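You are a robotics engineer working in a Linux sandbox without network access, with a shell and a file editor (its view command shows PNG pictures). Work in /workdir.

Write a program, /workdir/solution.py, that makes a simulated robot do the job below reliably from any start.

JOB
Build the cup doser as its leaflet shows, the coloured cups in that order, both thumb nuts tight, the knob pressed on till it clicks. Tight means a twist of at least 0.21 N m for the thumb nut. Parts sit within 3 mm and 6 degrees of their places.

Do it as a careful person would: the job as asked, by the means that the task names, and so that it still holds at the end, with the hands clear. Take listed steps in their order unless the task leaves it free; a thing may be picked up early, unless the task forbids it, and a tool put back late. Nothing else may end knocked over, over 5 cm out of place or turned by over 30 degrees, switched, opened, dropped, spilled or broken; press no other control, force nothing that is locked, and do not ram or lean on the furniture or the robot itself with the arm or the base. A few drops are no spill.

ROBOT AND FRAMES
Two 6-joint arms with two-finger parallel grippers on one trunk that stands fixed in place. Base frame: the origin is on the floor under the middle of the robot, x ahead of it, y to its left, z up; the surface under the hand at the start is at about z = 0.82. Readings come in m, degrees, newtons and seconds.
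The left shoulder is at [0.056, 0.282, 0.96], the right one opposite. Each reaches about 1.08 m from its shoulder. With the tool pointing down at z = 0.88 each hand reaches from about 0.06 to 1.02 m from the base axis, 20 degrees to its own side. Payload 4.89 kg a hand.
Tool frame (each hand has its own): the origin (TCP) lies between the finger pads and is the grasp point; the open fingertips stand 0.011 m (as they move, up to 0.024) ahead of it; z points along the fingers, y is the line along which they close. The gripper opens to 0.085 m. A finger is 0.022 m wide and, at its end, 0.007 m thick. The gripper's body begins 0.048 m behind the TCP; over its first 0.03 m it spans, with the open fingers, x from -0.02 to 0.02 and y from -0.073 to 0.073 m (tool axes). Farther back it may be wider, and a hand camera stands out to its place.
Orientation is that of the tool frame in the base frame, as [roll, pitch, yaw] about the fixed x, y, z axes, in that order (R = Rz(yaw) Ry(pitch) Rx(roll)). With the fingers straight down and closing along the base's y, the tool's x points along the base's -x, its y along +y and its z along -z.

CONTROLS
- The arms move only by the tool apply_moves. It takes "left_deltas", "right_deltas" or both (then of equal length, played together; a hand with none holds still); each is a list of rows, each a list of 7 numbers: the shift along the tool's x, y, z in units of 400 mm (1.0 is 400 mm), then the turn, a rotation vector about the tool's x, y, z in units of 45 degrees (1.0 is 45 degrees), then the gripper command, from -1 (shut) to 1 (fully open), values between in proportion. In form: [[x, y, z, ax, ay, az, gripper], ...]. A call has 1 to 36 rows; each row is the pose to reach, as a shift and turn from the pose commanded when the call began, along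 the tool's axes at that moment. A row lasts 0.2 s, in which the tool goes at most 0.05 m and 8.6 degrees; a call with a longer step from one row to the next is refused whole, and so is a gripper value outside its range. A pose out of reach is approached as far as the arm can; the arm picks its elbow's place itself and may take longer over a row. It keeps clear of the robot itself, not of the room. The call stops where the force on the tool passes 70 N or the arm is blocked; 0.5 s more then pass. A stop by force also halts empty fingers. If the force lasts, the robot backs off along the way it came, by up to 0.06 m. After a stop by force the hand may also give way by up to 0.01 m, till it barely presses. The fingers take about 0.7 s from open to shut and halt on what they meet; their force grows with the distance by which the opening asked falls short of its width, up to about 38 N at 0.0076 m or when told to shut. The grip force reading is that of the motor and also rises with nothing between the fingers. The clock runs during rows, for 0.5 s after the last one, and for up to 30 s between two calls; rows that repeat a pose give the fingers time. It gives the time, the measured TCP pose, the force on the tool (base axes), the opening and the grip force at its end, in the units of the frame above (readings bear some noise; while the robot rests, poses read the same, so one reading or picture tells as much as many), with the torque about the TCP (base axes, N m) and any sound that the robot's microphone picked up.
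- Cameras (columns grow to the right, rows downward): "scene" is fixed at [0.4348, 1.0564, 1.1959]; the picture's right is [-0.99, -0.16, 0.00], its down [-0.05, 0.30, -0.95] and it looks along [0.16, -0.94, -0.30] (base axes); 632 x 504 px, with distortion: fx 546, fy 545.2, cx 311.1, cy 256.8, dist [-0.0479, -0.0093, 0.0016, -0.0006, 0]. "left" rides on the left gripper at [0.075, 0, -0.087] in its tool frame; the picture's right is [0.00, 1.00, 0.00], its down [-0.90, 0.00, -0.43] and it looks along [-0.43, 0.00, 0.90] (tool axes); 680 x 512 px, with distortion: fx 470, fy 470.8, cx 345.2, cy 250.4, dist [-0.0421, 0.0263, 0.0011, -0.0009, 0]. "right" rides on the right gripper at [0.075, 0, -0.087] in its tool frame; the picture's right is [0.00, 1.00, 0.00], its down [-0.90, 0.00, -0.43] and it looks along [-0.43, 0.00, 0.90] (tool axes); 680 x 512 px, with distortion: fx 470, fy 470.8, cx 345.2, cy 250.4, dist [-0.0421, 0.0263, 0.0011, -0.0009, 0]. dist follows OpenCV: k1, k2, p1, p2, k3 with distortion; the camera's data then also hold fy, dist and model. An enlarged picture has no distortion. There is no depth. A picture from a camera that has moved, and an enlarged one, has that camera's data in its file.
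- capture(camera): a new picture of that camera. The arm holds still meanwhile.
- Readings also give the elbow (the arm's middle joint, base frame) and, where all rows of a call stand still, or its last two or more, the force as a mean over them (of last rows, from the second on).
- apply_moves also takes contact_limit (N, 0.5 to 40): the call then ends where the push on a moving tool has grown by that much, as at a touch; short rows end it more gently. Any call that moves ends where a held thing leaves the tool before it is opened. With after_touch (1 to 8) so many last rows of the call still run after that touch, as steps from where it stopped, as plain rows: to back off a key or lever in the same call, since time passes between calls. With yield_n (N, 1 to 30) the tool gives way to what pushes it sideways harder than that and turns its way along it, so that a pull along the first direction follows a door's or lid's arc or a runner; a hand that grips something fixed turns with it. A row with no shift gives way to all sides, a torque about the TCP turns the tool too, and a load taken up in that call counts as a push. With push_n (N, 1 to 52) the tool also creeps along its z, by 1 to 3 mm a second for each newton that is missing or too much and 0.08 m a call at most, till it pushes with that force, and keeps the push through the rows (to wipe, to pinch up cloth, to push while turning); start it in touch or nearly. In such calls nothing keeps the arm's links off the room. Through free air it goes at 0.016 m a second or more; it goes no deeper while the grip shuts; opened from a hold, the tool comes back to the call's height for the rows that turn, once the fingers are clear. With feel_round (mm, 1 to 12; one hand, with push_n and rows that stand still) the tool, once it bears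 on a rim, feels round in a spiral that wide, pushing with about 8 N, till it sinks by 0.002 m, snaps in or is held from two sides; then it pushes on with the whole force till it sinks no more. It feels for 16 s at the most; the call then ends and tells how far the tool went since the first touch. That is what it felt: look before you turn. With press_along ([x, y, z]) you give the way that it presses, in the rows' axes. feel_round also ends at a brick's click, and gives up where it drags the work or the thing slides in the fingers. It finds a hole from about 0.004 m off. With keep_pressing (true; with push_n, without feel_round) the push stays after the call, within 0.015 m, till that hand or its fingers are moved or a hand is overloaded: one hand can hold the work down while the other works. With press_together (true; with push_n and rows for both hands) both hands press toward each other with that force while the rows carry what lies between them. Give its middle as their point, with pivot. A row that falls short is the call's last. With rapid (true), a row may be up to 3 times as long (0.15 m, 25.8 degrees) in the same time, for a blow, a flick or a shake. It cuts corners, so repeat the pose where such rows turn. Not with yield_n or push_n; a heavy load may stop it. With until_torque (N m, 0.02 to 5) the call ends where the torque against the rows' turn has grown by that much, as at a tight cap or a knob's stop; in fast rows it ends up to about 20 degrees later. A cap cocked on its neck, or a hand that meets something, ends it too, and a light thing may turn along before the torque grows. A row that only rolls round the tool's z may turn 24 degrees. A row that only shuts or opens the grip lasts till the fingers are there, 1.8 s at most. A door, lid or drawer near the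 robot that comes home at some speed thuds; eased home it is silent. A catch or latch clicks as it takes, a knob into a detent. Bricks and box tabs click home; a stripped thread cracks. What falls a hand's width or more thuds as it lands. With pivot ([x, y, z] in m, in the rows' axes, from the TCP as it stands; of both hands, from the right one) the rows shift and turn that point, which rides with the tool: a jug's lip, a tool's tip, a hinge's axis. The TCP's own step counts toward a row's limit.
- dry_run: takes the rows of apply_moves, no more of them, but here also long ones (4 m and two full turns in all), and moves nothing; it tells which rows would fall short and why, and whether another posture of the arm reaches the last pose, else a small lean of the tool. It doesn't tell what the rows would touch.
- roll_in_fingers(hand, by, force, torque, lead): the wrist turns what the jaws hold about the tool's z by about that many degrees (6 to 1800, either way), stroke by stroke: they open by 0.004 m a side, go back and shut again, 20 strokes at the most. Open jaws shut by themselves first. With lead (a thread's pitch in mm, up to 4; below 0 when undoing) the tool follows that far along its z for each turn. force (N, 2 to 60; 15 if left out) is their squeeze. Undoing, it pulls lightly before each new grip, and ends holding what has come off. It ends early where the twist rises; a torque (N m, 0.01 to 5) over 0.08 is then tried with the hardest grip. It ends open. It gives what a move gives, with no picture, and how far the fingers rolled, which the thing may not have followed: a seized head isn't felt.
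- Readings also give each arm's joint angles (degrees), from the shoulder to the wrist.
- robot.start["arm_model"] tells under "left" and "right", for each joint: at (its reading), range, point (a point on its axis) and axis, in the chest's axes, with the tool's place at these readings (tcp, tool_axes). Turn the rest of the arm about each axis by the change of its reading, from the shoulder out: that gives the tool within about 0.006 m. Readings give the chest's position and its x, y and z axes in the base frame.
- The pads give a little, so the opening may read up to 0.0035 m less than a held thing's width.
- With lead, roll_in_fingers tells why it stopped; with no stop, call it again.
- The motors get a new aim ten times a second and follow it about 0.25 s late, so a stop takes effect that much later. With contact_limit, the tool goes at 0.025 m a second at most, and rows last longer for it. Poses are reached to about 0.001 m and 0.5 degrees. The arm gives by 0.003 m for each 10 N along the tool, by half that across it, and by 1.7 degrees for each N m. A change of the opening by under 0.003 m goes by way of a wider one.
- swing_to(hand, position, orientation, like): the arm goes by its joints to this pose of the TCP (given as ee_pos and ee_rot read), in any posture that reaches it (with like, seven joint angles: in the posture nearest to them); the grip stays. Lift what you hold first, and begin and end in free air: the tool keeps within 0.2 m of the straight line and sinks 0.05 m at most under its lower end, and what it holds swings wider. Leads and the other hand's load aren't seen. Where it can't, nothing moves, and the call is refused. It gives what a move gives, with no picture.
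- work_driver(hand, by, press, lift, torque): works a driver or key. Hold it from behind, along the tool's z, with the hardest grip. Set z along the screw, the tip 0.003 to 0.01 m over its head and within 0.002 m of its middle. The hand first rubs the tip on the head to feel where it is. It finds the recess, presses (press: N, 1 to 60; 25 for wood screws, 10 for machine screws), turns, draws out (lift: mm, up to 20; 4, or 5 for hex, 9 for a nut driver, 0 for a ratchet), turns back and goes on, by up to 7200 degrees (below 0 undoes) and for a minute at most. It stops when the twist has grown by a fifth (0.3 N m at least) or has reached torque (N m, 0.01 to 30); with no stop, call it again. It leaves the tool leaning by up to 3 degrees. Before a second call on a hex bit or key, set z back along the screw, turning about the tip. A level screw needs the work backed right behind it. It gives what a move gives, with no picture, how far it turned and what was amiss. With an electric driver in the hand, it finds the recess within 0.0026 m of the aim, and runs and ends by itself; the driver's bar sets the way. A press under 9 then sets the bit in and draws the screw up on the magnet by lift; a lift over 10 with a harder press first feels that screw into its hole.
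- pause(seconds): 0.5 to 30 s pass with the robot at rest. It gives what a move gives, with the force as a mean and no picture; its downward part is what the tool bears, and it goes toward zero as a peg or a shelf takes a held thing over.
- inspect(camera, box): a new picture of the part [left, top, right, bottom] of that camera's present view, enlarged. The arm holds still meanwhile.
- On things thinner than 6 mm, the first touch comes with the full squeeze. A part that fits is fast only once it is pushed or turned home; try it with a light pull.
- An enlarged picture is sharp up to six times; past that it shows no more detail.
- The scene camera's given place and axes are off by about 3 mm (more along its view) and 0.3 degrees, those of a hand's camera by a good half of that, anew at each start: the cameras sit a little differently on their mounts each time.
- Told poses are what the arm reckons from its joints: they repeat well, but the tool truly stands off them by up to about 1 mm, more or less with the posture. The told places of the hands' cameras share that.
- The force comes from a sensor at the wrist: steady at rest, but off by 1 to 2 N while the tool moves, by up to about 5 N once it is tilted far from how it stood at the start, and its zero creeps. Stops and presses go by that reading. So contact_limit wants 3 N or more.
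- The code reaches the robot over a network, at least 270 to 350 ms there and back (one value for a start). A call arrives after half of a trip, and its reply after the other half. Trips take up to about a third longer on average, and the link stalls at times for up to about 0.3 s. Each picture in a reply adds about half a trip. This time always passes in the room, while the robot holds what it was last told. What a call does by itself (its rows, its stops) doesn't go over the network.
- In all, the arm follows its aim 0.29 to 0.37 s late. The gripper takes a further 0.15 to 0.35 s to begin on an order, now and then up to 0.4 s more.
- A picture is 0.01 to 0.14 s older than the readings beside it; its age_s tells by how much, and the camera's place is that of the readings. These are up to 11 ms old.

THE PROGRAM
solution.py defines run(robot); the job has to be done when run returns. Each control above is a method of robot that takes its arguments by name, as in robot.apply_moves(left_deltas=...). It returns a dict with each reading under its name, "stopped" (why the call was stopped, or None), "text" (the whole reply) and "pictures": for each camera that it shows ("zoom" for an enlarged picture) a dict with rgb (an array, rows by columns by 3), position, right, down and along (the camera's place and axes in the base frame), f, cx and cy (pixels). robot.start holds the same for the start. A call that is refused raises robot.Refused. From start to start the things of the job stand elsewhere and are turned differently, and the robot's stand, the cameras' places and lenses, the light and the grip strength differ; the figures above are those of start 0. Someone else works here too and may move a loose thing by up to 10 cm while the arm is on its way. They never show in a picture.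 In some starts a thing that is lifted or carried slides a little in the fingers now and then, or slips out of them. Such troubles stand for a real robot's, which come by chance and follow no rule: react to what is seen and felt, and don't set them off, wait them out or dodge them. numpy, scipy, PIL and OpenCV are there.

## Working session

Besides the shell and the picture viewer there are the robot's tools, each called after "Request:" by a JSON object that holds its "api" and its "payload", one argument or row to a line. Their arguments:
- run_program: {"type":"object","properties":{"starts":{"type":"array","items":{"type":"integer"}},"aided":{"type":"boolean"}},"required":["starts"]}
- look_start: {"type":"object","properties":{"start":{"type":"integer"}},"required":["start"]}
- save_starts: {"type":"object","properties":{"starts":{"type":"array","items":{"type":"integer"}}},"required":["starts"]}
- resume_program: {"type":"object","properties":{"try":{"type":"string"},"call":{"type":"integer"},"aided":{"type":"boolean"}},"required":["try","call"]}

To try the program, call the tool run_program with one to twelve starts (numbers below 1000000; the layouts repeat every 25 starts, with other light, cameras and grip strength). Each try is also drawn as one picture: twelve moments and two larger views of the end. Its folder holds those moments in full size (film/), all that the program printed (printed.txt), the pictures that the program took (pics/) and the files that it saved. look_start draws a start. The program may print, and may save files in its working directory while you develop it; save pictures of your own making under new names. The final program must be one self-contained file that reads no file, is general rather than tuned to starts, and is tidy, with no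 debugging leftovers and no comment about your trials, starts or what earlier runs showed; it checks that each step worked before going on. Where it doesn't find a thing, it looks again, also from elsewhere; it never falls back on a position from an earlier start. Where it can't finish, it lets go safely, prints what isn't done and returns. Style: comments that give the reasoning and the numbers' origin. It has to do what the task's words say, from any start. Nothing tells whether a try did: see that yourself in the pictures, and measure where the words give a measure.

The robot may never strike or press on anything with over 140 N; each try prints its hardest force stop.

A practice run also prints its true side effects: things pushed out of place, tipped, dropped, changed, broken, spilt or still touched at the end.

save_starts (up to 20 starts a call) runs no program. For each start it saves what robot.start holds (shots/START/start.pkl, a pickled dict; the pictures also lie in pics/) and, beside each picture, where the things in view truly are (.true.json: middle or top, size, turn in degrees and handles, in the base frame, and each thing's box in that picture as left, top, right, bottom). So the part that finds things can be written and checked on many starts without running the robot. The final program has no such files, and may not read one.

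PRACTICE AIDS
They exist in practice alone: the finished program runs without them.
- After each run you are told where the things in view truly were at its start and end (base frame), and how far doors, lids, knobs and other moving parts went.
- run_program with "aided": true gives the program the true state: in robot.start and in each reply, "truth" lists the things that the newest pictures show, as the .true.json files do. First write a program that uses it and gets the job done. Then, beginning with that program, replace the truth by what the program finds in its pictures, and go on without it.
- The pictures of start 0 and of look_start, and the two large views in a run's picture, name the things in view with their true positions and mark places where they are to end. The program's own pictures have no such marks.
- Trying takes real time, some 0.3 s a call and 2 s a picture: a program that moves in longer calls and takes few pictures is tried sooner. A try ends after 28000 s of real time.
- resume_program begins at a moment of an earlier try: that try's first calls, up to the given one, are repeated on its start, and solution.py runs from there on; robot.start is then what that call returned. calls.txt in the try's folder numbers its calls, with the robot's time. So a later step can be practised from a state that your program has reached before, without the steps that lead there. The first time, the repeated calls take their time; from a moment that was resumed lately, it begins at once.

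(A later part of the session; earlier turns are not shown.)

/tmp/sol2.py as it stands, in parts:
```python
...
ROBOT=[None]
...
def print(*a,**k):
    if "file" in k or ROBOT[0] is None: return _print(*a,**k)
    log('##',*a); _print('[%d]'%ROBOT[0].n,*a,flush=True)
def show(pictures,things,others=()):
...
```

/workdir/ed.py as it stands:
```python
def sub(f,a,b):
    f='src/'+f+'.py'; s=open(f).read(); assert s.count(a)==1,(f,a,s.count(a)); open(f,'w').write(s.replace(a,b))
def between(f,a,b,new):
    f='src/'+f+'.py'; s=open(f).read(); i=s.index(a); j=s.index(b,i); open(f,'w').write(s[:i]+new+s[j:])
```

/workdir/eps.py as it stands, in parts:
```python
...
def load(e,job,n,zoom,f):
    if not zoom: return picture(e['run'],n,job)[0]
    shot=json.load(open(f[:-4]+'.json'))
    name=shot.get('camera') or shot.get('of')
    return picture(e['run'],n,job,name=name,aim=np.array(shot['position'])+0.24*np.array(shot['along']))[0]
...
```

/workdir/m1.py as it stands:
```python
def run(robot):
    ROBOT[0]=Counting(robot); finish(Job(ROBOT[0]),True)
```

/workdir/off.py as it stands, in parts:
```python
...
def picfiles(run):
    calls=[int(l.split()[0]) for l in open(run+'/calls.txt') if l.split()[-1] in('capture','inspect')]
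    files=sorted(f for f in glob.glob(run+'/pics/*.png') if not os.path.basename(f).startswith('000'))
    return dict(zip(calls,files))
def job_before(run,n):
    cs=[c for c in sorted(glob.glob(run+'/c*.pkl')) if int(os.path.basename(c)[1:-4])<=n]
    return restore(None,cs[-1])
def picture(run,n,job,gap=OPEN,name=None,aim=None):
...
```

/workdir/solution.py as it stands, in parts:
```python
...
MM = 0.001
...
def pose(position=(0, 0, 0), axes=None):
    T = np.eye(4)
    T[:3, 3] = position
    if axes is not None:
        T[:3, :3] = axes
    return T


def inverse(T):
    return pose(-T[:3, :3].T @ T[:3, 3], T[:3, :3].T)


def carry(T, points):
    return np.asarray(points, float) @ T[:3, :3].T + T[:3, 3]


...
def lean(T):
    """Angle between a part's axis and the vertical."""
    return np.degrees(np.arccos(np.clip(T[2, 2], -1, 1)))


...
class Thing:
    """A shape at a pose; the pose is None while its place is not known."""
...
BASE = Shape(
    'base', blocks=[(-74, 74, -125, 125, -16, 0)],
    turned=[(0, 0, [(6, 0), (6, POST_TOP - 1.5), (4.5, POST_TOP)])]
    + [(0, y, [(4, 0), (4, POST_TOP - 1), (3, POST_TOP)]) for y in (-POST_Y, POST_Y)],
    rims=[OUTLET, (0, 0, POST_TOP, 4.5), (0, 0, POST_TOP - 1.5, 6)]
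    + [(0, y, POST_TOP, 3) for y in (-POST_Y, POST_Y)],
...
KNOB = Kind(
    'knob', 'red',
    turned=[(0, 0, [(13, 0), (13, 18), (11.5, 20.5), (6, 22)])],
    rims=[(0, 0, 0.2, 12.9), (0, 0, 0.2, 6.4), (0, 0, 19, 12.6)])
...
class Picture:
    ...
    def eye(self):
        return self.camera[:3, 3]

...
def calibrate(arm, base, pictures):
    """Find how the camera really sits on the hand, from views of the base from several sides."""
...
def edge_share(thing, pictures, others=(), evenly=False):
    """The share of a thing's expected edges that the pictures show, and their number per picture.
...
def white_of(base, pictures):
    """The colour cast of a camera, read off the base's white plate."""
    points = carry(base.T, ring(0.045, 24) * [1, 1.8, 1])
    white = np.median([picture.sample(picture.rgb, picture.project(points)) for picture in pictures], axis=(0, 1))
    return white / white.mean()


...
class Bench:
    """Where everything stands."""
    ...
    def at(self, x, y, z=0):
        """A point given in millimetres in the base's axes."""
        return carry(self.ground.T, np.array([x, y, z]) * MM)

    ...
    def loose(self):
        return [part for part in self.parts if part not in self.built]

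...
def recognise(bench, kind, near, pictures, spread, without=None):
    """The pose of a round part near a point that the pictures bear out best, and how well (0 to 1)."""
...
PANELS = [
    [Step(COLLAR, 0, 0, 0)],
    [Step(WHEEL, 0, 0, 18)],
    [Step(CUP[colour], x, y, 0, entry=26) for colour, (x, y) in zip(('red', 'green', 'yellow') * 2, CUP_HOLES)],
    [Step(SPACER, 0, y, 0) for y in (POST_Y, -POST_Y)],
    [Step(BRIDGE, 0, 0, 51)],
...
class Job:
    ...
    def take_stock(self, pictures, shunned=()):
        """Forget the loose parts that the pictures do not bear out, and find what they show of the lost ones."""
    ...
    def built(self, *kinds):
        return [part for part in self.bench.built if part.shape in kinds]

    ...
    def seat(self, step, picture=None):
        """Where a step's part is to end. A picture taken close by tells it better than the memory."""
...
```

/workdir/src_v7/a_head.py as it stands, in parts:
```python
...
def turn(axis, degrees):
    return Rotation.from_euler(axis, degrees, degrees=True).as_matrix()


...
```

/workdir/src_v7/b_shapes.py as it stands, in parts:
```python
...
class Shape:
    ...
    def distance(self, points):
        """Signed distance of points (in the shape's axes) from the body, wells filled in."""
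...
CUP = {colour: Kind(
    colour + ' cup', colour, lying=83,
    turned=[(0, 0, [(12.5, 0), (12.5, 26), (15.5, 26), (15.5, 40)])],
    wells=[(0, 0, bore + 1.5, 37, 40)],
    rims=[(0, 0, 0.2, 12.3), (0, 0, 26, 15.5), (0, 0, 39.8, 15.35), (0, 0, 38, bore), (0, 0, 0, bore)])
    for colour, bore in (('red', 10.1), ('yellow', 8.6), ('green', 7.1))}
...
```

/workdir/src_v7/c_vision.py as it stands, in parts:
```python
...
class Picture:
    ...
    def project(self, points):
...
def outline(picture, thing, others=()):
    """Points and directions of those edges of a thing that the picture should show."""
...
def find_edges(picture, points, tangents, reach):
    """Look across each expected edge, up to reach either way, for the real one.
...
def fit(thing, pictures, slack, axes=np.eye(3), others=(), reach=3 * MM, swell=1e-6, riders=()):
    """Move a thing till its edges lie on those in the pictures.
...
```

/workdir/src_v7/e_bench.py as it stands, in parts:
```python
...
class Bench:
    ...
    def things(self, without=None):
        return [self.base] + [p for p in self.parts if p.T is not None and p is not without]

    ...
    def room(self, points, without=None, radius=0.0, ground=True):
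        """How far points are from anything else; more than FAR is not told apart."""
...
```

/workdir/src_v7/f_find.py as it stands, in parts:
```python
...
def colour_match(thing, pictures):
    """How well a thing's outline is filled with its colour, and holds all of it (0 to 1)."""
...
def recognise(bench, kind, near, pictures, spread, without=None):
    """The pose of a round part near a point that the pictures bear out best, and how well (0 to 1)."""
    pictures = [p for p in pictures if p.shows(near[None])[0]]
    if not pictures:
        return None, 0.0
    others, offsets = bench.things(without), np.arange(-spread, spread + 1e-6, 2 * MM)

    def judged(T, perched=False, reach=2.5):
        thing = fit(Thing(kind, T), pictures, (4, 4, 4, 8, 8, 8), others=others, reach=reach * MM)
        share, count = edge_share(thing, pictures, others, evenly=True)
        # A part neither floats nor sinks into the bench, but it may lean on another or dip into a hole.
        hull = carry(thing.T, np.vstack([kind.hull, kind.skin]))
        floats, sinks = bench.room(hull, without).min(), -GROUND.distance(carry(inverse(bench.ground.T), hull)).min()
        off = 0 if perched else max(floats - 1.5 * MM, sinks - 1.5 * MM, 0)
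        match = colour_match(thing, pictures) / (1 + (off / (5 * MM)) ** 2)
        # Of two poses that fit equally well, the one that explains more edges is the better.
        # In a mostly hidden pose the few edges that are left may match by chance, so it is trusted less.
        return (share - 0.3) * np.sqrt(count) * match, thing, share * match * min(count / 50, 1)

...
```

View /tmp/m175.png

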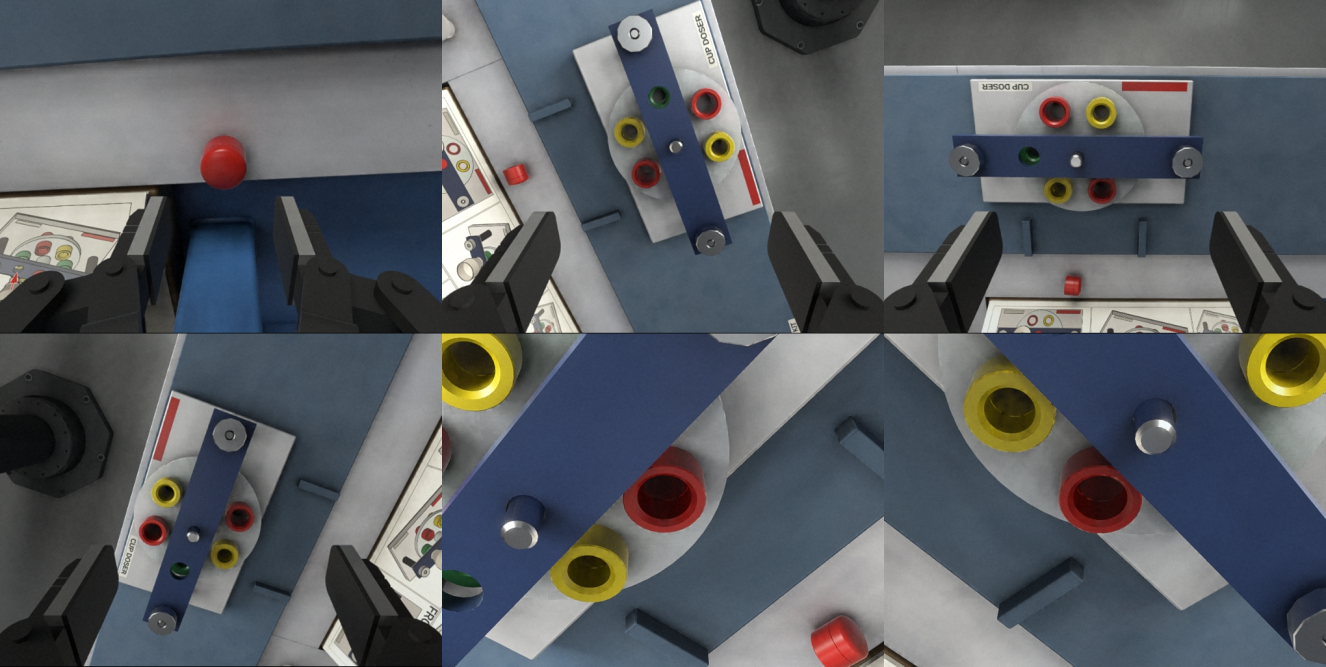

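```bash
cd /workdir && cat off.py; cat eps.py | head -60; cat src/b_shapes.py; cat runs/033_start175/pics/507_left.json
```

```text
"""offline helpers: rebuild a Picture of a run at a call number"""
from solution import *
import glob, json, copy
def picfiles(run):
    calls=[int(l.split()[0]) for l in open(run+'/calls.txt') if l.split()[-1] in('capture','inspect')]
    files=sorted(f for f in glob.glob(run+'/pics/*.png') if not os.path.basename(f).startswith('000'))
    return dict(zip(calls,files))
def job_before(run,n):
    cs=[c for c in sorted(glob.glob(run+'/c*.pkl')) if int(os.path.basename(c)[1:-4])<=n]
    return restore(None,cs[-1])
def picture(run,n,job,gap=OPEN,name=None,aim=None):
    f=picfiles(run)[n]; shot=json.load(open(f[:-4]+'.json')); shot['rgb']=cv2.imread(f)[...,::-1].copy()
    name=name or ('left' if 'left' in os.path.basename(f) else 'right')
    arm=copy.copy([a for a in job.arms if a.name==name][0])
    cam=np.column_stack([shot['right'],shot['down'],shot['along']])
    intool=np.column_stack([[0,1,0],np.cross(CAMERA_ALONG,[0,1,0]),CAMERA_ALONG])
    R=Rotation.from_matrix(cam@intool.T).as_matrix()
    arm.T=pose(np.array(shot['position'])-R@CAMERA+arm.bias,R); arm.gap=gap
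    return Picture(shot,arm,aim),arm
"""drop episodes of the aided runs"""
from off import *
import re, ast
def episodes():
    out=[]
    for f in sorted(glob.glob('runs/0*/log.txt')):
        run=os.path.dirname(f); L=open(f).read().splitlines()
        if not glob.glob(run+'/c*.pkl'): continue
        for i,l in enumerate(L):
            m=re.match(r'\[(\d+)\] DROP (.*?) (\d+) \[(.*)\]',l)
            if not m: continue
            n=int(m[1]); name=m[2]; drop=np.array(m[4].split(),float)
            tr=[]; j=i+1
            while j<len(L) and ' TRUTH ' in L[j]: tr.append(ast.literal_eval(L[j].split(' TRUTH ')[1])); j+=1
            end=next((int(re.match(r'\[(\d+)',x)[1]) for x in L[j:] if re.match(r'\[\d+\] (plan|shift|=====|twists|roll|pressed)',x)),9999)
            closes=[(int(re.match(r'\[(\d+)',x)[1]),x) for x in L[j:] if ' close ' in x and int(re.match(r'\[(\d+)',x)[1])<=end]
            out.append(dict(run=run,n=n,name=name,drop=drop,truths=tr,end=end,closes=closes))
    return out
def setup(e):
    job=job_before(e['run'],e['n']); b=job.bench
    kind=[p.shape for p in b.parts if p.shape.name==e['name']][0]; step=job.todo[0]
    part=min((p for p in b.loose() if p.shape is kind),key=lambda p:p.distance_to(job.seat(step)[:3,3]))
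    panel=[p for p in PANELS if step in p][0]
    b.perches=[(kind,shifted(job.seat(o),s*o.proud*UP)) for o in panel if o in job.todo for s in ((0,.5,1) if kind is NUT else [0])]
    part.T=None; part.last_seen=b.at(*e['drop'])
    tr=[t for t in e['truths'] if all(np.linalg.norm(p.middle-t['centre'])>0.015 for p in b.parts if p.shape is kind and p.T is not None)]
    return job,part,(tr[0] if tr else None)
def shots(e,job):
    pf=picfiles(e['run']); res=[]
    for n,f in pf.items():
        if e['n']<n<=e['end'] and 'scene' not in f:
            res.append((n,'zoom' in f,f))
    return res
def which_arm(run,n):
    for l in open(run+'/calls.txt'):
        if int(l.split()[0])==n: return l
def load(e,job,n,zoom,f):
    if not zoom: return picture(e['run'],n,job)[0]
    shot=json.load(open(f[:-4]+'.json'))
    name=shot.get('camera') or shot.get('of')
    return picture(e['run'],n,job,name=name,aim=np.array(shot['position'])+0.24*np.array(shot['along']))[0]
if __name__=='__main__':
    E=episodes(); print(len(E))
    for k,e in enumerate(E):
        job,part,t=setup(e); s=shots(e,job)
        print(k,e['run'][5:],e['n'],e['name'],t and (carry(inverse(job.bench.base.T),t['centre'])/MM).round().astype(int).tolist(),t and t['tilt'],''.join('z' if z else 'c' for _,z,_ in s)[:16],[re.search(r'score (\S+)',c)[1] for _,c in e['closes']][:3])
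# ---------------------------------------------------------------- shapes

class Shape:
    """A body made of turned pieces and blocks, with the edges that show on it.

    turned: (x, y, [(radius, z), ...]) from the bottom up
    blocks: (x0, x1, y0, y1, z0, z1)
    wells:  (x, y, radius, z0, z1), hollows that one can look into
    rims:   (x, y, z, radius), circular edges
    frames: (x0, x1, y0, y1, z), rectangular edges
    """

    def __init__(self, name, turned=(), blocks=(), wells=(), rims=(), frames=()):
        self.name = name
        self.turned = [(np.array([x, y, 0]) * MM, np.array(side) * MM) for x, y, side in turned]
        self.blocks = np.reshape(blocks, (-1, 3, 2)) * MM
        self.wells = np.reshape(wells, (-1, 5)) * MM
        points, tangents = [np.zeros((0, 3))], [np.zeros((0, 3))]
        for x, y, z, radius in rims:
            spokes = ring(1.0, int(np.clip(3 * radius, 20, 90)))
            points.append((radius * spokes + [x, y, z]) * MM)
            tangents.append(np.cross(UP, spokes))
        for x0, x1, y0, y1, z in frames:
            corners = np.array([[x0, y0, z], [x1, y0, z], [x1, y1, z], [x0, y1, z]]) * MM
            for a, b in zip(corners, np.roll(corners, 1, axis=0)):
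                line = self._line(a, b, 5 * MM)
                points.append(line[0])
                tangents.append(line[1])
        self.creases = np.vstack(points), np.vstack(tangents)
        hull = [ring(r, 24) + at + z * UP for at, side in self.turned for r, z in side]
        hull += [np.array(list(itertools.product(*block))) for block in self.blocks]
        self.hull = np.vstack(hull)
        self.skin = np.vstack([self.hull, self.creases[0]])[::3]
        self.middle = (self.hull.min(axis=0) + self.hull.max(axis=0)) / 2
        self.size = np.linalg.norm(self.hull - self.middle, axis=1).max()
        self.height = self.hull[:, 2].max()

    @staticmethod
    def _line(a, b, pitch):
        count = max(2, int(np.linalg.norm(b - a) / pitch))
        share = (np.arange(count)[:, None] + 0.5) / count
        return a + share * (b - a), np.tile(unit(b - a), (count, 1))

    def edges(self, eye):
        """Points on the edges that an eye (in the shape's axes) sees, and their directions."""
        lines = [self.creases]
        for at, side in self.turned:
            to_eye = eye - at
            off_axis, bearing = np.hypot(*to_eye[:2]), np.arctan2(to_eye[1], to_eye[0])
            for (r0, z0), (r1, z1) in zip(side, side[1:]):
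                # The sight grazes a cone where the cone, drawn on to the eye's height,
                # is touched by a tangent from the eye.
                radius = r0 + (r1 - r0) * (to_eye[2] - z0) / max(z1 - z0, 1e-9)
                if z1 - z0 < 3 * MM or abs(radius) > 0.9 * off_axis:
                    continue
                for sign in (-1, 1):
                    angle = bearing + sign * np.arccos(radius / off_axis)
                    spoke = np.array([np.cos(angle), np.sin(angle), 0])
                    # Seen nearly end-on, a flank is short and earns fewer points.
                    pitch = 1.6 * MM * np.linalg.norm(to_eye) / off_axis
                    lines.append(self._line(at + r0 * spoke + z0 * UP, at + r1 * spoke + z1 * UP, pitch))
            for below, (r, z), above in zip(side, side[1:], side[2:]):
                # A gentle bend shows only where one of its sides faces the eye and the other does not.
                if below[1] < z < above[1] and r > 10 * MM:
                    spokes = ring(1.0, int(3 * r / MM))
                    sights = to_eye - r * spokes - z * UP
                    facing = [(sights * spokes).sum(axis=1) - sights[:, 2] * (r1 - r) / (z1 - z)
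                              for r1, z1 in (below, above)]
                    spokes = spokes[facing[0] * facing[1] < 0]
                    lines.append((at + r * spokes + z * UP, np.cross(UP, spokes)))
        points, tangents = (np.vstack(column) for column in zip(*lines))
        seen = np.flatnonzero(~self.hides(points, eye))
        # A rim seen edge-on would pile its points on one line, so each small cell of the view keeps one.
        sight = unit(eye - self.middle)
        across = unit(np.cross(sight, [0.6, 0.8, 0.01]))
        rays = points[seen] - eye
        rays *= np.linalg.norm(eye - self.middle) / np.abs(rays @ sight)[:, None]
        cells = np.floor(rays @ across / (1.4 * MM)) + 1e4 * np.floor(rays @ np.cross(sight, across) / (1.4 * MM))
        seen = seen[np.unique(cells, return_index=True)[1]]
        return points[seen], tangents[seen]

    def hides(self, points, eye):
        """Which points have this body between them and the eye?"""
        steps = np.geomspace(0.6 * MM, 0.11, 44)[:, None]
        p = points[:, None] + steps * unit(eye - points)[:, None]
        x, y, z = np.moveaxis(p, -1, 0)
        skin = 0.25 * MM  # so that a body does not hide its own edges
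        solid = np.zeros(z.shape, bool)
        for at, side in self.turned:
            radius = np.minimum(*(np.interp(z + dz, side[:, 1], side[:, 0], 0, 0) for dz in (-skin, skin)))
            solid |= np.hypot(x - at[0], y - at[1]) < radius - skin
        for block in self.blocks:
            solid |= ((p > block[:, 0] + skin) & (p < block[:, 1] - skin)).all(axis=-1)
        for x0, y0, radius, z0, z1 in self.wells:
            solid &= (np.hypot(x - x0, y - y0) > radius) | (z < z0) | (z > z1)
        return solid.any(axis=1)

    def distance(self, points):
        """Signed distance of points (in the shape's axes) from the body, wells filled in."""
        found = [outside(np.abs(points - block.mean(axis=1)) - np.ptp(block, axis=1) / 2)
                 for block in self.blocks]
        z = points[..., 2]
        for at, side in self.turned:
            off_axis = np.hypot(points[..., 0] - at[0], points[..., 1] - at[1])
            for (r0, z0), (r1, z1) in zip(side, side[1:]):
                if z1 > z0:
                    slant = (z1 - z0) / np.hypot(z1 - z0, r1 - r0)
                    radial = (off_axis - np.interp(z, [z0, z1], [r0, r1])) * slant
                    found.append(outside(np.stack([radial, np.maximum(z0 - z, z - z1)], axis=-1)))
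        return np.min(found, axis=0)


class Kind(Shape):
    """A loose part of the kit. Its origin is the middle of its underside.

    colour:    what it looks like, a key of Picture.likeness
    lying:     the lean of its axis when it lies on its side
    period:    after how many degrees about its axis it looks the same (0: it is round)
    two_ended: it may go in either way up
    """

    def __init__(self, name, colour, lying=90, period=0, two_ended=False, **body):
        super().__init__(name, **body)
        self.colour, self.lying, self.period, self.two_ended = colour, lying, period, two_ended


class Thing:
    """A shape at a pose; the pose is None while its place is not known."""

    def __init__(self, shape, T=None):
        self.shape, self.T = shape, T
        self.last_seen, self.taken_from = None, None  # its middle when it was lost, its pose when it was gripped
        self.failures = []  # the arms and tilts with which handling it went wrong

    @property
    def middle(self):
        return carry(self.T, self.shape.middle)

    def distance_to(self, point):
        """Its level distance from a point, by where it was last seen."""
        place = self.last_seen if self.T is None else self.middle
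        return np.inf if place is None else apart(place, point)

    def lose(self):
        self.last_seen, self.T = self.middle, None


# The sizes were measured in enlarged pictures of the hand cameras.
POST_Y, POST_TOP, CUP_CIRCLE = 105, 75, 48
CUP_HOLES = [(CUP_CIRCLE * np.cos(a), CUP_CIRCLE * np.sin(a)) for a in np.radians(30 + 60 * np.arange(6))]

# The base's origin is the foot of the spindle; x points to the leaflet, y to the red stripe.
STRIPE = (-70.5, -60.5, 45, 117.5, 0)
OUTLET = (0, CUP_CIRCLE, 0, 11.4)
BASE = Shape(
    'base', blocks=[(-74, 74, -125, 125, -16, 0)],
    turned=[(0, 0, [(6, 0), (6, POST_TOP - 1.5), (4.5, POST_TOP)])]
    + [(0, y, [(4, 0), (4, POST_TOP - 1), (3, POST_TOP)]) for y in (-POST_Y, POST_Y)],
    rims=[OUTLET, (0, 0, POST_TOP, 4.5), (0, 0, POST_TOP - 1.5, 6)]
    + [(0, y, POST_TOP, 3) for y in (-POST_Y, POST_Y)],
    frames=[STRIPE, (-73.7, 73.7, -124.7, 124.7, -0.6)])

COLLAR = Kind(
    'collar', 'brass', two_ended=True,
    turned=[(0, 0, [(15, 0), (15, 18)])],
    rims=[(0, 0, z, r) for z in (0.2, 17.8) for r in (14.8, 6.7)])
WHEEL = Kind(
    'wheel', 'white', period=60,
    turned=[(0, 0, [(72, 0), (72, 8), (14, 8), (14, 31)])],
    wells=[(x, y, 12.85, 0, 8) for x, y in CUP_HOLES],
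    rims=[(0, 0, 8, 72), (0, 0, 0, 72), (0, 0, 30.8, 13.9), (0, 0, 30.8, 6.6)]
    + [(x, y, 8, 12.85) for x, y in CUP_HOLES])
CUP = {colour: Kind(
    colour + ' cup', colour, lying=83,
    turned=[(0, 0, [(12.5, 0), (12.5, 26), (15.5, 26), (15.5, 40)])],
    wells=[(0, 0, bore + 1.5, 37, 40)],
    rims=[(0, 0, 0.2, 12.3), (0, 0, 26, 15.5), (0, 0, 39.8, 15.35), (0, 0, 38, bore), (0, 0, 0, bore)])
    for colour, bore in (('red', 10.1), ('yellow', 8.6), ('green', 7.1))}
SPACER = Kind(
    'spacer', 'black', two_ended=True,
    turned=[(0, 0, [(10, 0), (10, 51)])],
    rims=[(0, 0, z, r) for z in (0.2, 50.8) for r in (9.85, 4.9)])
BRIDGE = Kind(
    'bridge', 'navy', period=360,
    blocks=[(-21, 21, -122, 122, 0, 8)], frames=[(-21, 21, -122, 122, z) for z in (0, 8)],
    rims=[(0, -POST_Y, 8, 4.55), (0, POST_Y, 8, 4.55), (0, 0, 8, 6.6), (0, -CUP_CIRCLE, 8, 10.4)])
NUT = Kind(
    'thumb nut', 'metal',
    turned=[(0, 0, [(9, 0), (9, 4), (14.7, 4), (14.7, 16)])],
    rims=[(0, 0, 0.2, 8.9), (0, 0, 4.2, 14.5), (0, 0, 15.8, 14.5), (0, 0, 15.8, 4.5), (0, 0, 0.2, 4.5)])
KNOB = Kind(
    'knob', 'red',
    turned=[(0, 0, [(13, 0), (13, 18), (11.5, 20.5), (6, 22)])],
    rims=[(0, 0, 0.2, 12.9), (0, 0, 0.2, 6.4), (0, 0, 19, 12.6)])
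THROAT = Kind(
    'feed throat', 'metal', lying=69,
    turned=[(0, 0, [(10, 0), (10, 16), (15, 16), (15, 20.4), (26.6, 43), (26.6, 64)])],
    wells=[(0, 0, 25.75, 44.5, 64)],
    rims=[(0, 0, 0.3, 9.7), (0, 0, 16, 15), (0, 0, 44.8, 25.3), (0, 0, 64, 25.7), (0, 0, 64, 27)])

# The workplace round the base, in the base's axes.
BENCH_Z, BOARD_Z = -26, -16
BOARD_X, BOARD_Y = (-82, 158), (-430, 430)
GROUND = Shape('bench', blocks=[
    (-95, 420, -1000, 1000, -150, BENCH_Z),
    (*BOARD_X, *BOARD_Y, -40, BOARD_Z)])
FIXTURES = [
    Shape('rests of the bridge', blocks=[(98, 154, y - 6, y + 6, BOARD_Z, -4) for y in (-70, 70)]),
    Shape('pegs', turned=[(106, y, [(4.5, BOARD_Z), (4.5, -2)]) for y in (330, 380)]),
    Shape('socket', turned=[(106, -370, [(17, BOARD_Z), (17, 0)])]),
    Shape('pillar', blocks=[(280, 420, 200, 340, BENCH_Z, 900)]),
    Shape('guard door', blocks=[(350, 420, -900, 200, 180, 900)]),
    Shape('control box', blocks=[(175, 420, 545, 900, BENCH_Z, 130)]),
    Shape('tray of caps', blocks=[(-40, 80, 555, 720, BENCH_Z, 10)]),
    Shape('height gauge', blocks=[(175, 290, -635, -485, BENCH_Z, 0), (190, 270, -635, -505, 0, 320)]),
    Shape('rack of tubes', blocks=[(140, 420, -1000, -635, BENCH_Z, 190)]),
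    Shape('scales', blocks=[(-90, 140, -1000, -665, BENCH_Z, 30)])]
LEAFLET = Shape('leaflet', blocks=[(0, 310, -155, 260, -100, 0)])
LEAFLET_POSE = pose(np.array([236, 0, BENCH_Z + 4]) * MM, turn('y', -60))


{"position": [0.6089, 0.1292, 1.1972], "right": [-0.939, 0.3438, 0.0028], "down": [0.3321, 0.9047, 0.2669], "along": [0.0893, 0.2516, -0.9637], "f": 470.0, "cx": 345.2, "cy": 250.4, "fy": 470.8, "dist": [-0.0421, 0.0263, 0.0011, -0.0009, 0], "model": "radial", "age_s": 0.028}
```

```bash
cd /workdir && cat src/dev.py 2>/dev/null || cat dev.py; cat mk.sh; cat te.py; cat m8.py
```

```text
# ---- development harness
import pickle, os, time, traceback, re
np.set_printoptions(suppress=True, linewidth=200)
class Counting:
    def __init__(s, robot, n=0): s._r=robot; s.n=n; s.start=robot.start; s.Refused=robot.Refused; s.clock=0
    def __getattr__(s, name):
        f=getattr(s._r,name)
        def g(*a,**k):
            s.n+=1; r=f(*a,**k); s.clock=r.get('clock',s.clock)
            if r.get('heard') and r['heard']!='snap': log('HEARD',r['heard'])
            if r.get('stopped') and 'as much as was asked' not in r['stopped'] and name=='apply_moves': log('STOP',r['stopped'][:140])
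            return r
        return g
ROBOT=[None]
def tail(r): return ' | '.join(l for l in r['text'].split('\n') if not re.match(r'(left|right)_|chest|clock|(left|right) joints',l))[:260]
def log(*a):
    if ROBOT[0] is None: return
    with open('log.txt','a') as f: print('[%d]'%ROBOT[0].n,*a,file=f,flush=True)
_print=print
def print(*a,**k):
    if "file" in k or ROBOT[0] is None: return _print(*a,**k)
    log('##',*a); _print('[%d]'%ROBOT[0].n,*a,flush=True)
def show(pictures,things,others=()):
    for i,p in enumerate(pictures):
        im=p.rgb[...,::-1].copy()
        for t in things:
            if t is None: continue
            P,tg=outline(p,t,others)
            if len(P)<4: continue
            _,miss,clear=find_edges(p,P,tg,0.7*MM)
            for uv,c in zip(p.project(P),clear): cv2.circle(im,tuple(np.round(uv*16).astype(int)),16,(0,255,0) if c>.5 else (255,0,255),-1,cv2.LINE_AA,4)
        cv2.imwrite('o%03d%s.jpg'%(ROBOT[0].n,'ab'[i] if len(pictures)==2 else ''),im[::-1,::-1],[cv2.IMWRITE_JPEG_QUALITY,80])
def checkpoint(job,tag):
    log('=====',tag,'t=%.0f cpu=%.0f'%(ROBOT[0].clock,time.process_time()))
    th=lambda t:(t.T,t.last_seen)
    b=job.bench; steps=[s for p in PANELS for s in p]
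    st=dict(n=ROBOT[0].n,tag=tag,base=b.base.T,parts=[th(p) for p in b.parts],built=[b.parts.index(p) for p in b.built],todo=[steps.index(s) for s in job.todo],
        arms=[{k:(b.parts.index(v) if k=='load' and v else v) for k,v in vars(a).items() if k not in('robot','reply','lens')}|dict(lens={k:(v[:,:,:0] if k=='rgb' else v) for k,v in a.lens.items()}) for a in job.arms])
    pickle.dump(st,open('c%03d.pkl'%st['n'],'wb'))
def restore(robot,path):
    st=pickle.load(open(path,'rb')); r=ROBOT[0]=Counting(robot,st['n']) if robot else None; job=Job.__new__(Job); job.bench=b=Bench(Thing(BASE,st['base']))
    for p,(T,l) in zip(b.parts,st['parts']): p.T,p.last_seen=T,l
    steps=[s for p in PANELS for s in p]
    b.built=[b.parts[i] for i in st['built']]; job.arms=[]; job.todo=[steps[i] for i in st.get('todo',range(15))]
    for d in st['arms']:
        a=Arm.__new__(Arm); a.heard=''; a.jammed=False; vars(a).update(d); a.robot=r; a.reply=robot and robot.start
        if a.load is not None: a.load=b.parts[a.load]
        job.arms.append(a)
    return job
def finish(job,fresh):
    try:
        if fresh: job.prepare(); log('missing',[p.shape.name for p in job.bench.parts if p.T is None])
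        job.build(); print('Done.')
    except Trouble as t: print('Stopped:',t,[s.kind.name for s in job.todo]); checkpoint(job,'stopped')
    except Exception: print(traceback.format_exc()[-900:])
    try: job.withdraw()
    except Exception: print(traceback.format_exc()[-900:])
    import resource; log('end t=%.0f cpu=%.0f rss=%d'%(ROBOT[0].clock,time.process_time(),resource.getrusage(0).ru_maxrss/1e3))
cat src/[a-g]_*.py > core.py
cat src/[a-h]_*.py dev.py $1 > solution.py
python3 -c "import ast;ast.parse(open('solution.py').read())"
"""evaluate finding on the drop episodes: te.py tag part parts [ids]"""
from eps import *
import sys,time,solution
tag,part_no,parts=sys.argv[1],int(sys.argv[2]),int(sys.argv[3]); only=[int(a) for a in sys.argv[4:]]
ARMS=pickle.load(open('/tmp/arms%d.pkl'%part_no,'rb')) if os.path.exists('/tmp/arms%d.pkl'%part_no) else {}
for f in glob.glob('/tmp/arms*.pkl'): ARMS.update(pickle.load(open(f,'rb')))
def meet(fs):
    S=[json.load(open(f[:-4]+'.json')) for f in fs]; A=np.zeros((3,3)); b=np.zeros(3)
    for s in S: d=unit(np.array(s['along'])); P=np.eye(3)-np.outer(d,d); A+=P; b+=P@s['position']
    return np.linalg.solve(A,b)
out=open('/tmp/te_%s_%d.txt'%(tag,part_no),'w')
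for k,e in enumerate(episodes()):
    if (k not in only if only else k%parts!=part_no) or e['name'] in('wheel','bridge'): continue
    job,part,t=setup(e); b=job.bench; s=shots(e,job); kinds=''.join('z' if z else 'c' for _,z,_ in s); truth=np.array(t['centre'])+[0,0,.002]
    kind=part.shape; last=part.last_seen
    i=kinds.find('ccc')
    if i>=0:
        pics=[load(e,job,*x) for x in s[i:i+3]]; rec=[]
        solution.log=lambda *a: rec.append(a) if a[0]=='stock' else None
        keep=[p.T for p in b.parts]; t0=time.process_time(); job.take_stock(pics); dt=time.process_time()-t0
        err=np.inf if part.T is None else np.linalg.norm(part.middle-truth)/MM
        rec=[(float(a[2]),np.linalg.norm(a[3]-truth)/MM,a[4]) for a in rec if a[1]==kind.name and a[3] is not None]
        pos=max([r for r in rec if r[1]<9],default=(0,0,'-')); neg=max([r[0] for r in rec if r[1]>30],default=0)
        print(k,'S',kind.name.replace(' ','_'),'true %.2f false %.2f err %.1f lean %s/%s cpu %.0f'%(pos[0],neg,err,pos[2],t['tilt'],dt),file=out,flush=True)
        for p,T in zip(b.parts,keep): p.T=T
        part.last_seen=last
    for m in list(re.finditer('zz',kinds))[:3]:
        pair=s[m.start():m.start()+2]; near=meet([x[2] for x in pair]); key=(e['run'],pair[0][0]); res=[]
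        part.T=pose(near-kind.middle)
        for name in ([ARMS[key]] if key in ARMS else ['left','right']):
            pics=[picture(e['run'],x[0],job,name=name,aim=near)[0] for x in pair]; t0=time.process_time()
            th,sc=recognise(b,kind,near,pics,12*MM,part); dt=time.process_time()-t0
            ctx=sum(np.prod(edge_share(o,pics,b.things(part))) for o in b.things(part)) if key not in ARMS else 0
            res.append((ctx+100*sc,name,th,sc,dt))
        _,ARMS[key],th,sc,dt=max(res,key=lambda r:r[0])
        print(k,'C' if np.linalg.norm(near-truth)<0.02 else 'N',kind.name.replace(' ','_'),'score %.2f err %.1f (aim %.0f) lean %.0f/%s cpu %.0f'%(sc,np.linalg.norm(th.middle-truth)/MM,np.linalg.norm(near-truth)/MM,lean(th.T),t['tilt'],dt),file=out,flush=True)
    pickle.dump(ARMS,open('/tmp/arms%d.pkl'%part_no,'wb'))
# dev only: drop parts on purpose, to exercise recovery
def run(robot):
    ROBOT[0]=Counting(robot); rng=np.random.default_rng(int(abs(robot.start['left_ee_pos'][0]*1e4+robot.start['right_ee_pos'][1]*1e5))+int(robot.start['pictures']['left']['rgb'].sum()%1000))
    P={'wheel':.4,'bridge':.5,'thumb nut':.45,'feed throat':.7,'knob':.6,'collar':.4,'spacer':.3}
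    fate={}; play=Arm.play
    def truth(name):
        r=ROBOT[0].capture(camera='scene')
        key={'wheel':'cup wheel','bridge':'blue bridge'}.get(name,name.replace(' cup',' dose cup'))
        for t in r.get('truth',[]):
            if key in str(t.get('name')): log('TRUTH',{k:v for k,v in t.items() if k not in('box','size','handles')})
    def hook(arm,rows,**o):
        part=arm.load
        if part and not o and len(rows)>9:
            if id(part) not in fate: fate[id(part)]=rng.random()<P.get(part.shape.name,.12)
            if fate[id(part)]:
                fate[id(part)]=False; k=int(rng.integers(3,min(len(rows),20)))
                arm.opening=arm.gap+0.012; g=2*arm.opening/OPEN-1
                rows=rows[:k]+[rows[k-1][:6]+[g]]*6+[rows[k-1]]*4; arm.opening=0
                try: return play(arm,rows[:36])
                finally:
                    if arm.load: 
                        try: arm.grip(0)
                        finally: log('DROP',part.shape.name,k,(carry(inverse(JOB.bench.base.T),arm.T[:3,3])/MM).round()); truth(part.shape.name)
                    else: log('DROP',part.shape.name,k,(carry(inverse(JOB.bench.base.T),arm.T[:3,3])/MM).round()); truth(part.shape.name)
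        return play(arm,rows,**o)
    Arm.play=hook
    global JOB; JOB=Job(ROBOT[0]); finish(JOB,True)
```

```bash
cd /workdir && sh mk.sh m1.py && mkdir -p /tmp/w && cat > t175.py <<'EOF'
from off import *
import solution, sys, time
run='runs/033_start175'
pf=picfiles(run); ns=sorted(pf)
job=job_before(sorted(glob.glob('runs/027_*'))[0],100); b0=job.bench
arm=job.arms[0]; arm.mount=np.eye(4); arm.bias=np.zeros(3); arm.white=np.ones(3)
base=Thing(BASE,pose([0.62,0.19,0.846]))
pics=[picture(run,n,job)[0] for n in ns[1:5]]
for p in pics: p.arm=arm
calibrate(arm,base,pics); print(base.T[:3,3],edge_share(base,pics)); arm.white=white_of(base,pics)
job.bench=b=Bench(base); job.todo=[s for p in PANELS for s in p]
for step in list(job.todo)[:13]:
    part=[p for p in b.loose() if p.shape is step.kind][0]
    part.T=base.T@pose(step.place); b.built.append(part); job.todo.remove(step)
knob=[p for p in b.parts if p.shape is KNOB][0]; throat=b.parts[-1]; throat.T=pose([0.825,-0.012,0.82])
knob.last_seen=np.array([0.62,0.19,0.96]); b.perches=[(KNOB,job.seat(job.todo[0]))]
solution.log=lambda *a: print(*a)
pics=[picture(run,n,job)[0] for n in (455,457,459)]
t=time.process_time(); job.take_stock(pics); print('cpu',time.process_time()-t, knob.T is not None and carry(inverse(base.T),knob.middle)/MM)
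near=b.at(41.6,24,33)
pics=[picture(run,n,job,name='left',aim=near)[0] for n in (461,463)]
knob.T=pose(near-KNOB.middle)
th,sc=recognise(b,KNOB,near,pics,12*MM,knob); print(sc,carry(inverse(base.T),th.middle)/MM,lean(th.T))
EOF
python3 t175.py
```

```text
[0.61960444 0.18964259 0.84875611] (np.float64(0.674035048463121), 374.75)
stock knob 0.37 [0.825 0.17  0.833] 90
stock knob 0.13 [0.553 0.3   0.847] 83
stock knob 0.00 [0.542 0.256 0.931] 81
stock knob 0.00 [0.569 0.229 0.834] 0
stock knob 0.00 [0.627 0.186 0.907] 88
cpu 28.066081892 [205.0029144  -19.12137235 -16.12970453]
0.5843645259008675 [40.43843854 24.84102841 34.46584227] 6.692690867806954
```

```bash
cd /workdir && grep -n "capture\|inspect" runs/033_start175/calls.txt | head -8; python3 - <<'EOF'
import json,numpy as np
A=np.zeros((3,3)); b=np.zeros(3)
for f in ('513_zoom','516_zoom'):
    s=json.load(open('/workdir/runs/033_start175/pics/%s.json'%f)); d=np.array(s['along']); d/=np.linalg.norm(d); P=np.eye(3)-np.outer(d,d); A+=P; b+=P@s['position']
print(np.linalg.solve(A,b))
A=np.zeros((3,3)); b=np.zeros(3)
for f in ('507_left','509_left','511_left'):
    s=json.load(open('/workdir/runs/033_start175/pics/%s.json'%f)); d=np.array(s['along']); d/=np.linalg.norm(d); P=np.eye(3)-np.outer(d,d); A+=P; b+=P@s['position']
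print(np.linalg.solve(A,b))
EOF
python3 - <<'EOF'
import pickle,glob
for f in sorted(glob.glob('/workdir/runs/027_*/'))[:6]:
    st=pickle.load(open(sorted(glob.glob(f+'c*.pkl'))[0],'rb')); print(st['base'][:3,3])
EOF
```

```text
3:3 7.0 s capture
5:5 10.5 s capture
7:7 15.1 s capture
9:9 19.6 s capture
11:11 24.2 s capture
13:13 27.1 s capture
15:15 29.6 s capture
17:17 32.2 s capture
[0.66048925 0.21277339 0.88988646]
[0.64095749 0.21934287 0.85284662]
[0.71914213 0.19029887 0.84815648]
[0.66985007 0.08948093 0.84780534]
[ 0.66897689 -0.00978481  0.84829289]
[0.66937149 0.04102669 0.84604666]
[0.71972588 0.13949312 0.84827542]
[0.67011829 0.14134564 0.84754846]
```

```bash
cd /workdir && sed -i 's/np.array(\[0.62,0.19,0.96\])/np.array([0.641,0.219,0.96])/' t175.py && python3 t175.py
```

```text
[0.61960444 0.18964259 0.84875611] (np.float64(0.674035048463121), 374.75)
stock knob 0.60 [0.66  0.213 0.891] 3
stock knob 0.37 [0.825 0.17  0.833] 90
stock knob 0.13 [0.553 0.3   0.847] 83
stock knob 0.00 [0.542 0.256 0.931] 81
stock knob 0.00 [0.569 0.229 0.834] 0
cpu 29.070575932 [40.5199504  23.63087975 41.90510777]
0.5843645259008675 [40.43843854 24.84102841 34.46584227] 6.692690867806954
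```

```bash
cd /workdir && cat > /tmp/e2.py <<'EOF'
from ed import *
between('f_find', "        # A part neither floats nor sinks", "        match = colour_match", """        # A part neither floats nor sinks into the bench or a fitted part, though it may dip into a hole of a large one.
        hull = carry(thing.T, np.vstack([kind.hull, kind.skin]))
        floats = bench.room(hull, without).min()
        sinks = -min(solid.shape.distance(carry(inverse(solid.T), hull)).min() for solid in solids)
        inside = -min(solid.shape.distance(carry(inverse(solid.T), (hull + thing.middle) / 2)).min() for solid in solids)
        off = 0 if perched else max(floats - 1.5 * MM, sinks - 1.5 * MM, inside - 1.5 * MM, 0)
""")
sub('f_find', """    others, offsets = bench.things(without), np.arange(-spread, spread + 1e-6, 2 * MM)
""", """    others, offsets = bench.things(without), np.arange(-spread, spread + 1e-6, 2 * MM)
    solids = [bench.ground] + [part for part in bench.built if part.shape.size < 0.06]
""")
EOF
cat ed.py; PYTHONPATH=. python3 /tmp/e2.py; sed -n '/^def recognise/,/def best_of/p' src/f_find.py
```

```text
def sub(f,a,b):
    f='src/'+f+'.py'; s=open(f).read(); assert s.count(a)==1,(f,a,s.count(a)); open(f,'w').write(s.replace(a,b))
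def between(f,a,b,new):
    f='src/'+f+'.py'; s=open(f).read(); i=s.index(a); j=s.index(b,i); open(f,'w').write(s[:i]+new+s[j:])
def recognise(bench, kind, near, pictures, spread, without=None):
    """The pose of a round part near a point that the pictures bear out best, and how well (0 to 1)."""
    pictures = [p for p in pictures if p.shows(near[None])[0]]
    if not pictures:
        return None, 0.0
    others, offsets = bench.things(without), np.arange(-spread, spread + 1e-6, 2 * MM)
    solids = [bench.ground] + [part for part in bench.built if part.shape.size < 0.06]

    def judged(T, perched=False, reach=2.5):
        thing = fit(Thing(kind, T), pictures, (4, 4, 4, 8, 8, 8), others=others, reach=reach * MM)
        share, count = edge_share(thing, pictures, others, evenly=True)
        # A part neither floats nor sinks into the bench or a fitted part, though it may dip into a hole of a large one.
        hull = carry(thing.T, np.vstack([kind.hull, kind.skin]))
        floats = bench.room(hull, without).min()
        sinks = -min(solid.shape.distance(carry(inverse(solid.T), hull)).min() for solid in solids)
        inside = -min(solid.shape.distance(carry(inverse(solid.T), (hull + thing.middle) / 2)).min() for solid in solids)
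        off = 0 if perched else max(floats - 1.5 * MM, sinks - 1.5 * MM, inside - 1.5 * MM, 0)
        match = colour_match(thing, pictures) / (1 + (off / (5 * MM)) ** 2)
        # Of two poses that fit equally well, the one that explains more edges is the better.
        # In a mostly hidden pose the few edges that are left may match by chance, so it is trusted less.
        return (share - 0.3) * np.sqrt(count) * match, thing, share * match * min(count / 50, 1)

    def best_of(leans, yaw_step, low, high):
```

```bash
cd /workdir && cp src_v7/f_find.py src/f_find.py && cat > /tmp/e2.py <<'EOF'
from ed import *
sub('f_find', """        match = colour_match(thing, pictures) / (1 + (off / (5 * MM)) ** 2)
""", """        match = colour_match(thing, pictures) / (1 + (off / (5 * MM)) ** 2)
        # Nor can its core lie within a small part that is fitted, however alike the two look from above.
        core = thing.middle + 0.6 * (hull - thing.middle)
        match *= all(part.shape.distance(carry(inverse(part.T), core)).min() > -MM for part in fitted)
""")
sub('f_find', """    others, offsets = bench.things(without), np.arange(-spread, spread + 1e-6, 2 * MM)
""", """    others, offsets = bench.things(without), np.arange(-spread, spread + 1e-6, 2 * MM)
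    fitted = [part for part in bench.built if not part.shape.period]
""")
EOF
PYTHONPATH=. python3 /tmp/e2.py; sh mk.sh m1.py; cat >> t175.py <<'EOF'
pics=[picture(run,n,job)[0] for n in (455,457,459)]
knob.T=None
for c in b.built:
    if c.shape is CUP['red']:
        for d in ((0,0),(0.01,0.01),(-0.01,0.005)):
            th,sc=recognise(b,KNOB,c.middle+[*d,0],pics,0.017); print('%.2f'%sc,(carry(inverse(base.T),th.middle)/MM).round(),round(lean(th.T)))
th,sc=recognise(b,KNOB,np.array([0.825,0.17,0.833]),pics,0.017); print(sc,edge_share(th,pics,b.things(),evenly=True),edge_share(th,pics,b.things()),colour_match(th,pics),th.middle,lean(th.T))
ROBOT[0]=type('R',(),dict(n=1)); os.chdir('/tmp/w')
for i,p in enumerate(pics): ROBOT[0].n=i; show([p],[th],b.things()); u,v=p.project(th.middle).astype(int); im=cv2.imread('o%03d.jpg'%i)[::-1,::-1]; cv2.imwrite('k%d.png'%i,cv2.resize(np.hstack([im[v-35:v+35,u-35:u+35],p.rgb[v-35:v+35,u-35:u+35,::-1]]),None,fx=4,fy=4,interpolation=cv2.INTER_CUBIC))
EOF
python3 t175.py; python3 mont.py /tmp/k.png 1 1 /tmp/w/k0.png /tmp/w/k1.png /tmp/w/k2.png
```

```text
[0.61960444 0.18964259 0.84875611] (np.float64(0.674035048463121), 374.75)
stock knob 0.37 [0.825 0.17  0.833] 90
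stock knob 0.31 [0.658 0.212 0.899] 120
stock knob 0.13 [0.553 0.3   0.847] 83
stock knob 0.00 [0.542 0.256 0.931] 81
stock knob 0.00 [0.569 0.229 0.834] 0
cpu 32.433022941 [205.0029144  -19.12137235 -16.12970453]
0.0 [42.832342   23.40043867 34.70132765] 2.2995248939665496
0.03 [31.  9. 89.] 8
0.00 [45. 23. 21.] 178
0.00 [42. 24. 39.] 0
0.00 [-45. -25.  33.] 1
0.02 [-34.   4.  92.] 162
0.00 [-44. -26.  20.] 1
0.3377572461261685 (np.float64(0.45741191719668145), 70.5) (np.float64(0.45741191719668145), 70.5) 0.9988342523574829 [0.82567225 0.17090069 0.830518  ] 5.147786417466115
```

View /tmp/k.png

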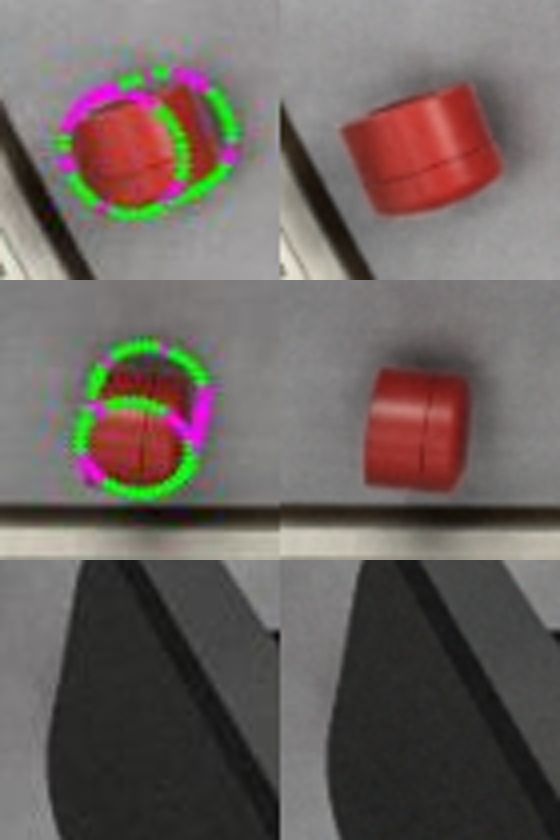

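```bash
cd /workdir && python3 - <<'EOF'
s=open('t175.py').read()
s=s[:s.index("solution.log=")]
s+='''
pics=[picture(run,n,job)[0] for n in (455,457,459)]
res=[]
for yaw in range(60,121,10):
  for y in (0,180):
    T=pose([0.825,0.17,0.833],turn('z',yaw+y)@turn('y',90))@pose(-KNOB.middle)
    th=fit(Thing(KNOB,T),pics,(4,4,4,8,8,8),others=b.things(),reach=2.5*MM); res.append((edge_share(th,pics,b.things(),evenly=True),edge_share(th,pics,b.things()),yaw+y,th))
res.sort(key=lambda r:-r[0][0])
for r in res[:5]: print(r[:3],r[3].middle,lean(r[3].T))
th=res[0][3]
ROBOT[0]=type('R',(),dict(n=1)); os.chdir('/tmp/w')
def tile(p,th,h=30,f=6):
    u,v=p.project(th.middle).astype(int); im=cv2.resize(p.rgb[v-h:v+h,u-h:u+h,::-1],None,fx=f,fy=f,interpolation=cv2.INTER_CUBIC); raw=im.copy()
    P,tg=outline(p,th,b.things()); _,miss,clear=find_edges(p,P,tg,0.7*MM)
    for uv,c,m in zip(p.project(P),clear,miss): cv2.circle(im,tuple(np.round((uv-[u-h,v-h]+.5)*f).astype(int)),2,(0,255,0) if c>.5 and abs(m)<0.9e-3 else (255,0,255),-1)
    return np.hstack([im,raw])
cv2.imwrite('/tmp/k.png',np.vstack([tile(p,th) for p in pics[:2]]))
'''
open('t175b.py','w').write(s)
EOF
python3 t175b.py
```

```text
[0.61960444 0.18964259 0.84875611] (np.float64(0.674035048463121), 374.75)
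((np.float64(0.5867964873786713), 56.5), (np.float64(0.5867964873786713), 56.5), 90) [0.82554709 0.17159415 0.83286569] 86.08723312542769
((np.float64(0.584725483132919), 69.5), (np.float64(0.584725483132919), 69.5), 280) [0.82472434 0.16925009 0.83363599] 94.91370766256222
((np.float64(0.5735072811842862), 56.5), (np.float64(0.5735072811842862), 56.5), 80) [0.82554284 0.17151375 0.83276543] 85.44335386316924
((np.float64(0.5685582717972097), 67.0), (np.float64(0.5685582717972097), 67.0), 270) [0.82429137 0.16938965 0.83417586] 94.80710732726315
((np.float64(0.5531960069932783), 56.0), (np.float64(0.5531960069932783), 56.0), 100) [0.82556403 0.17143361 0.83271402] 87.21830048431633
```

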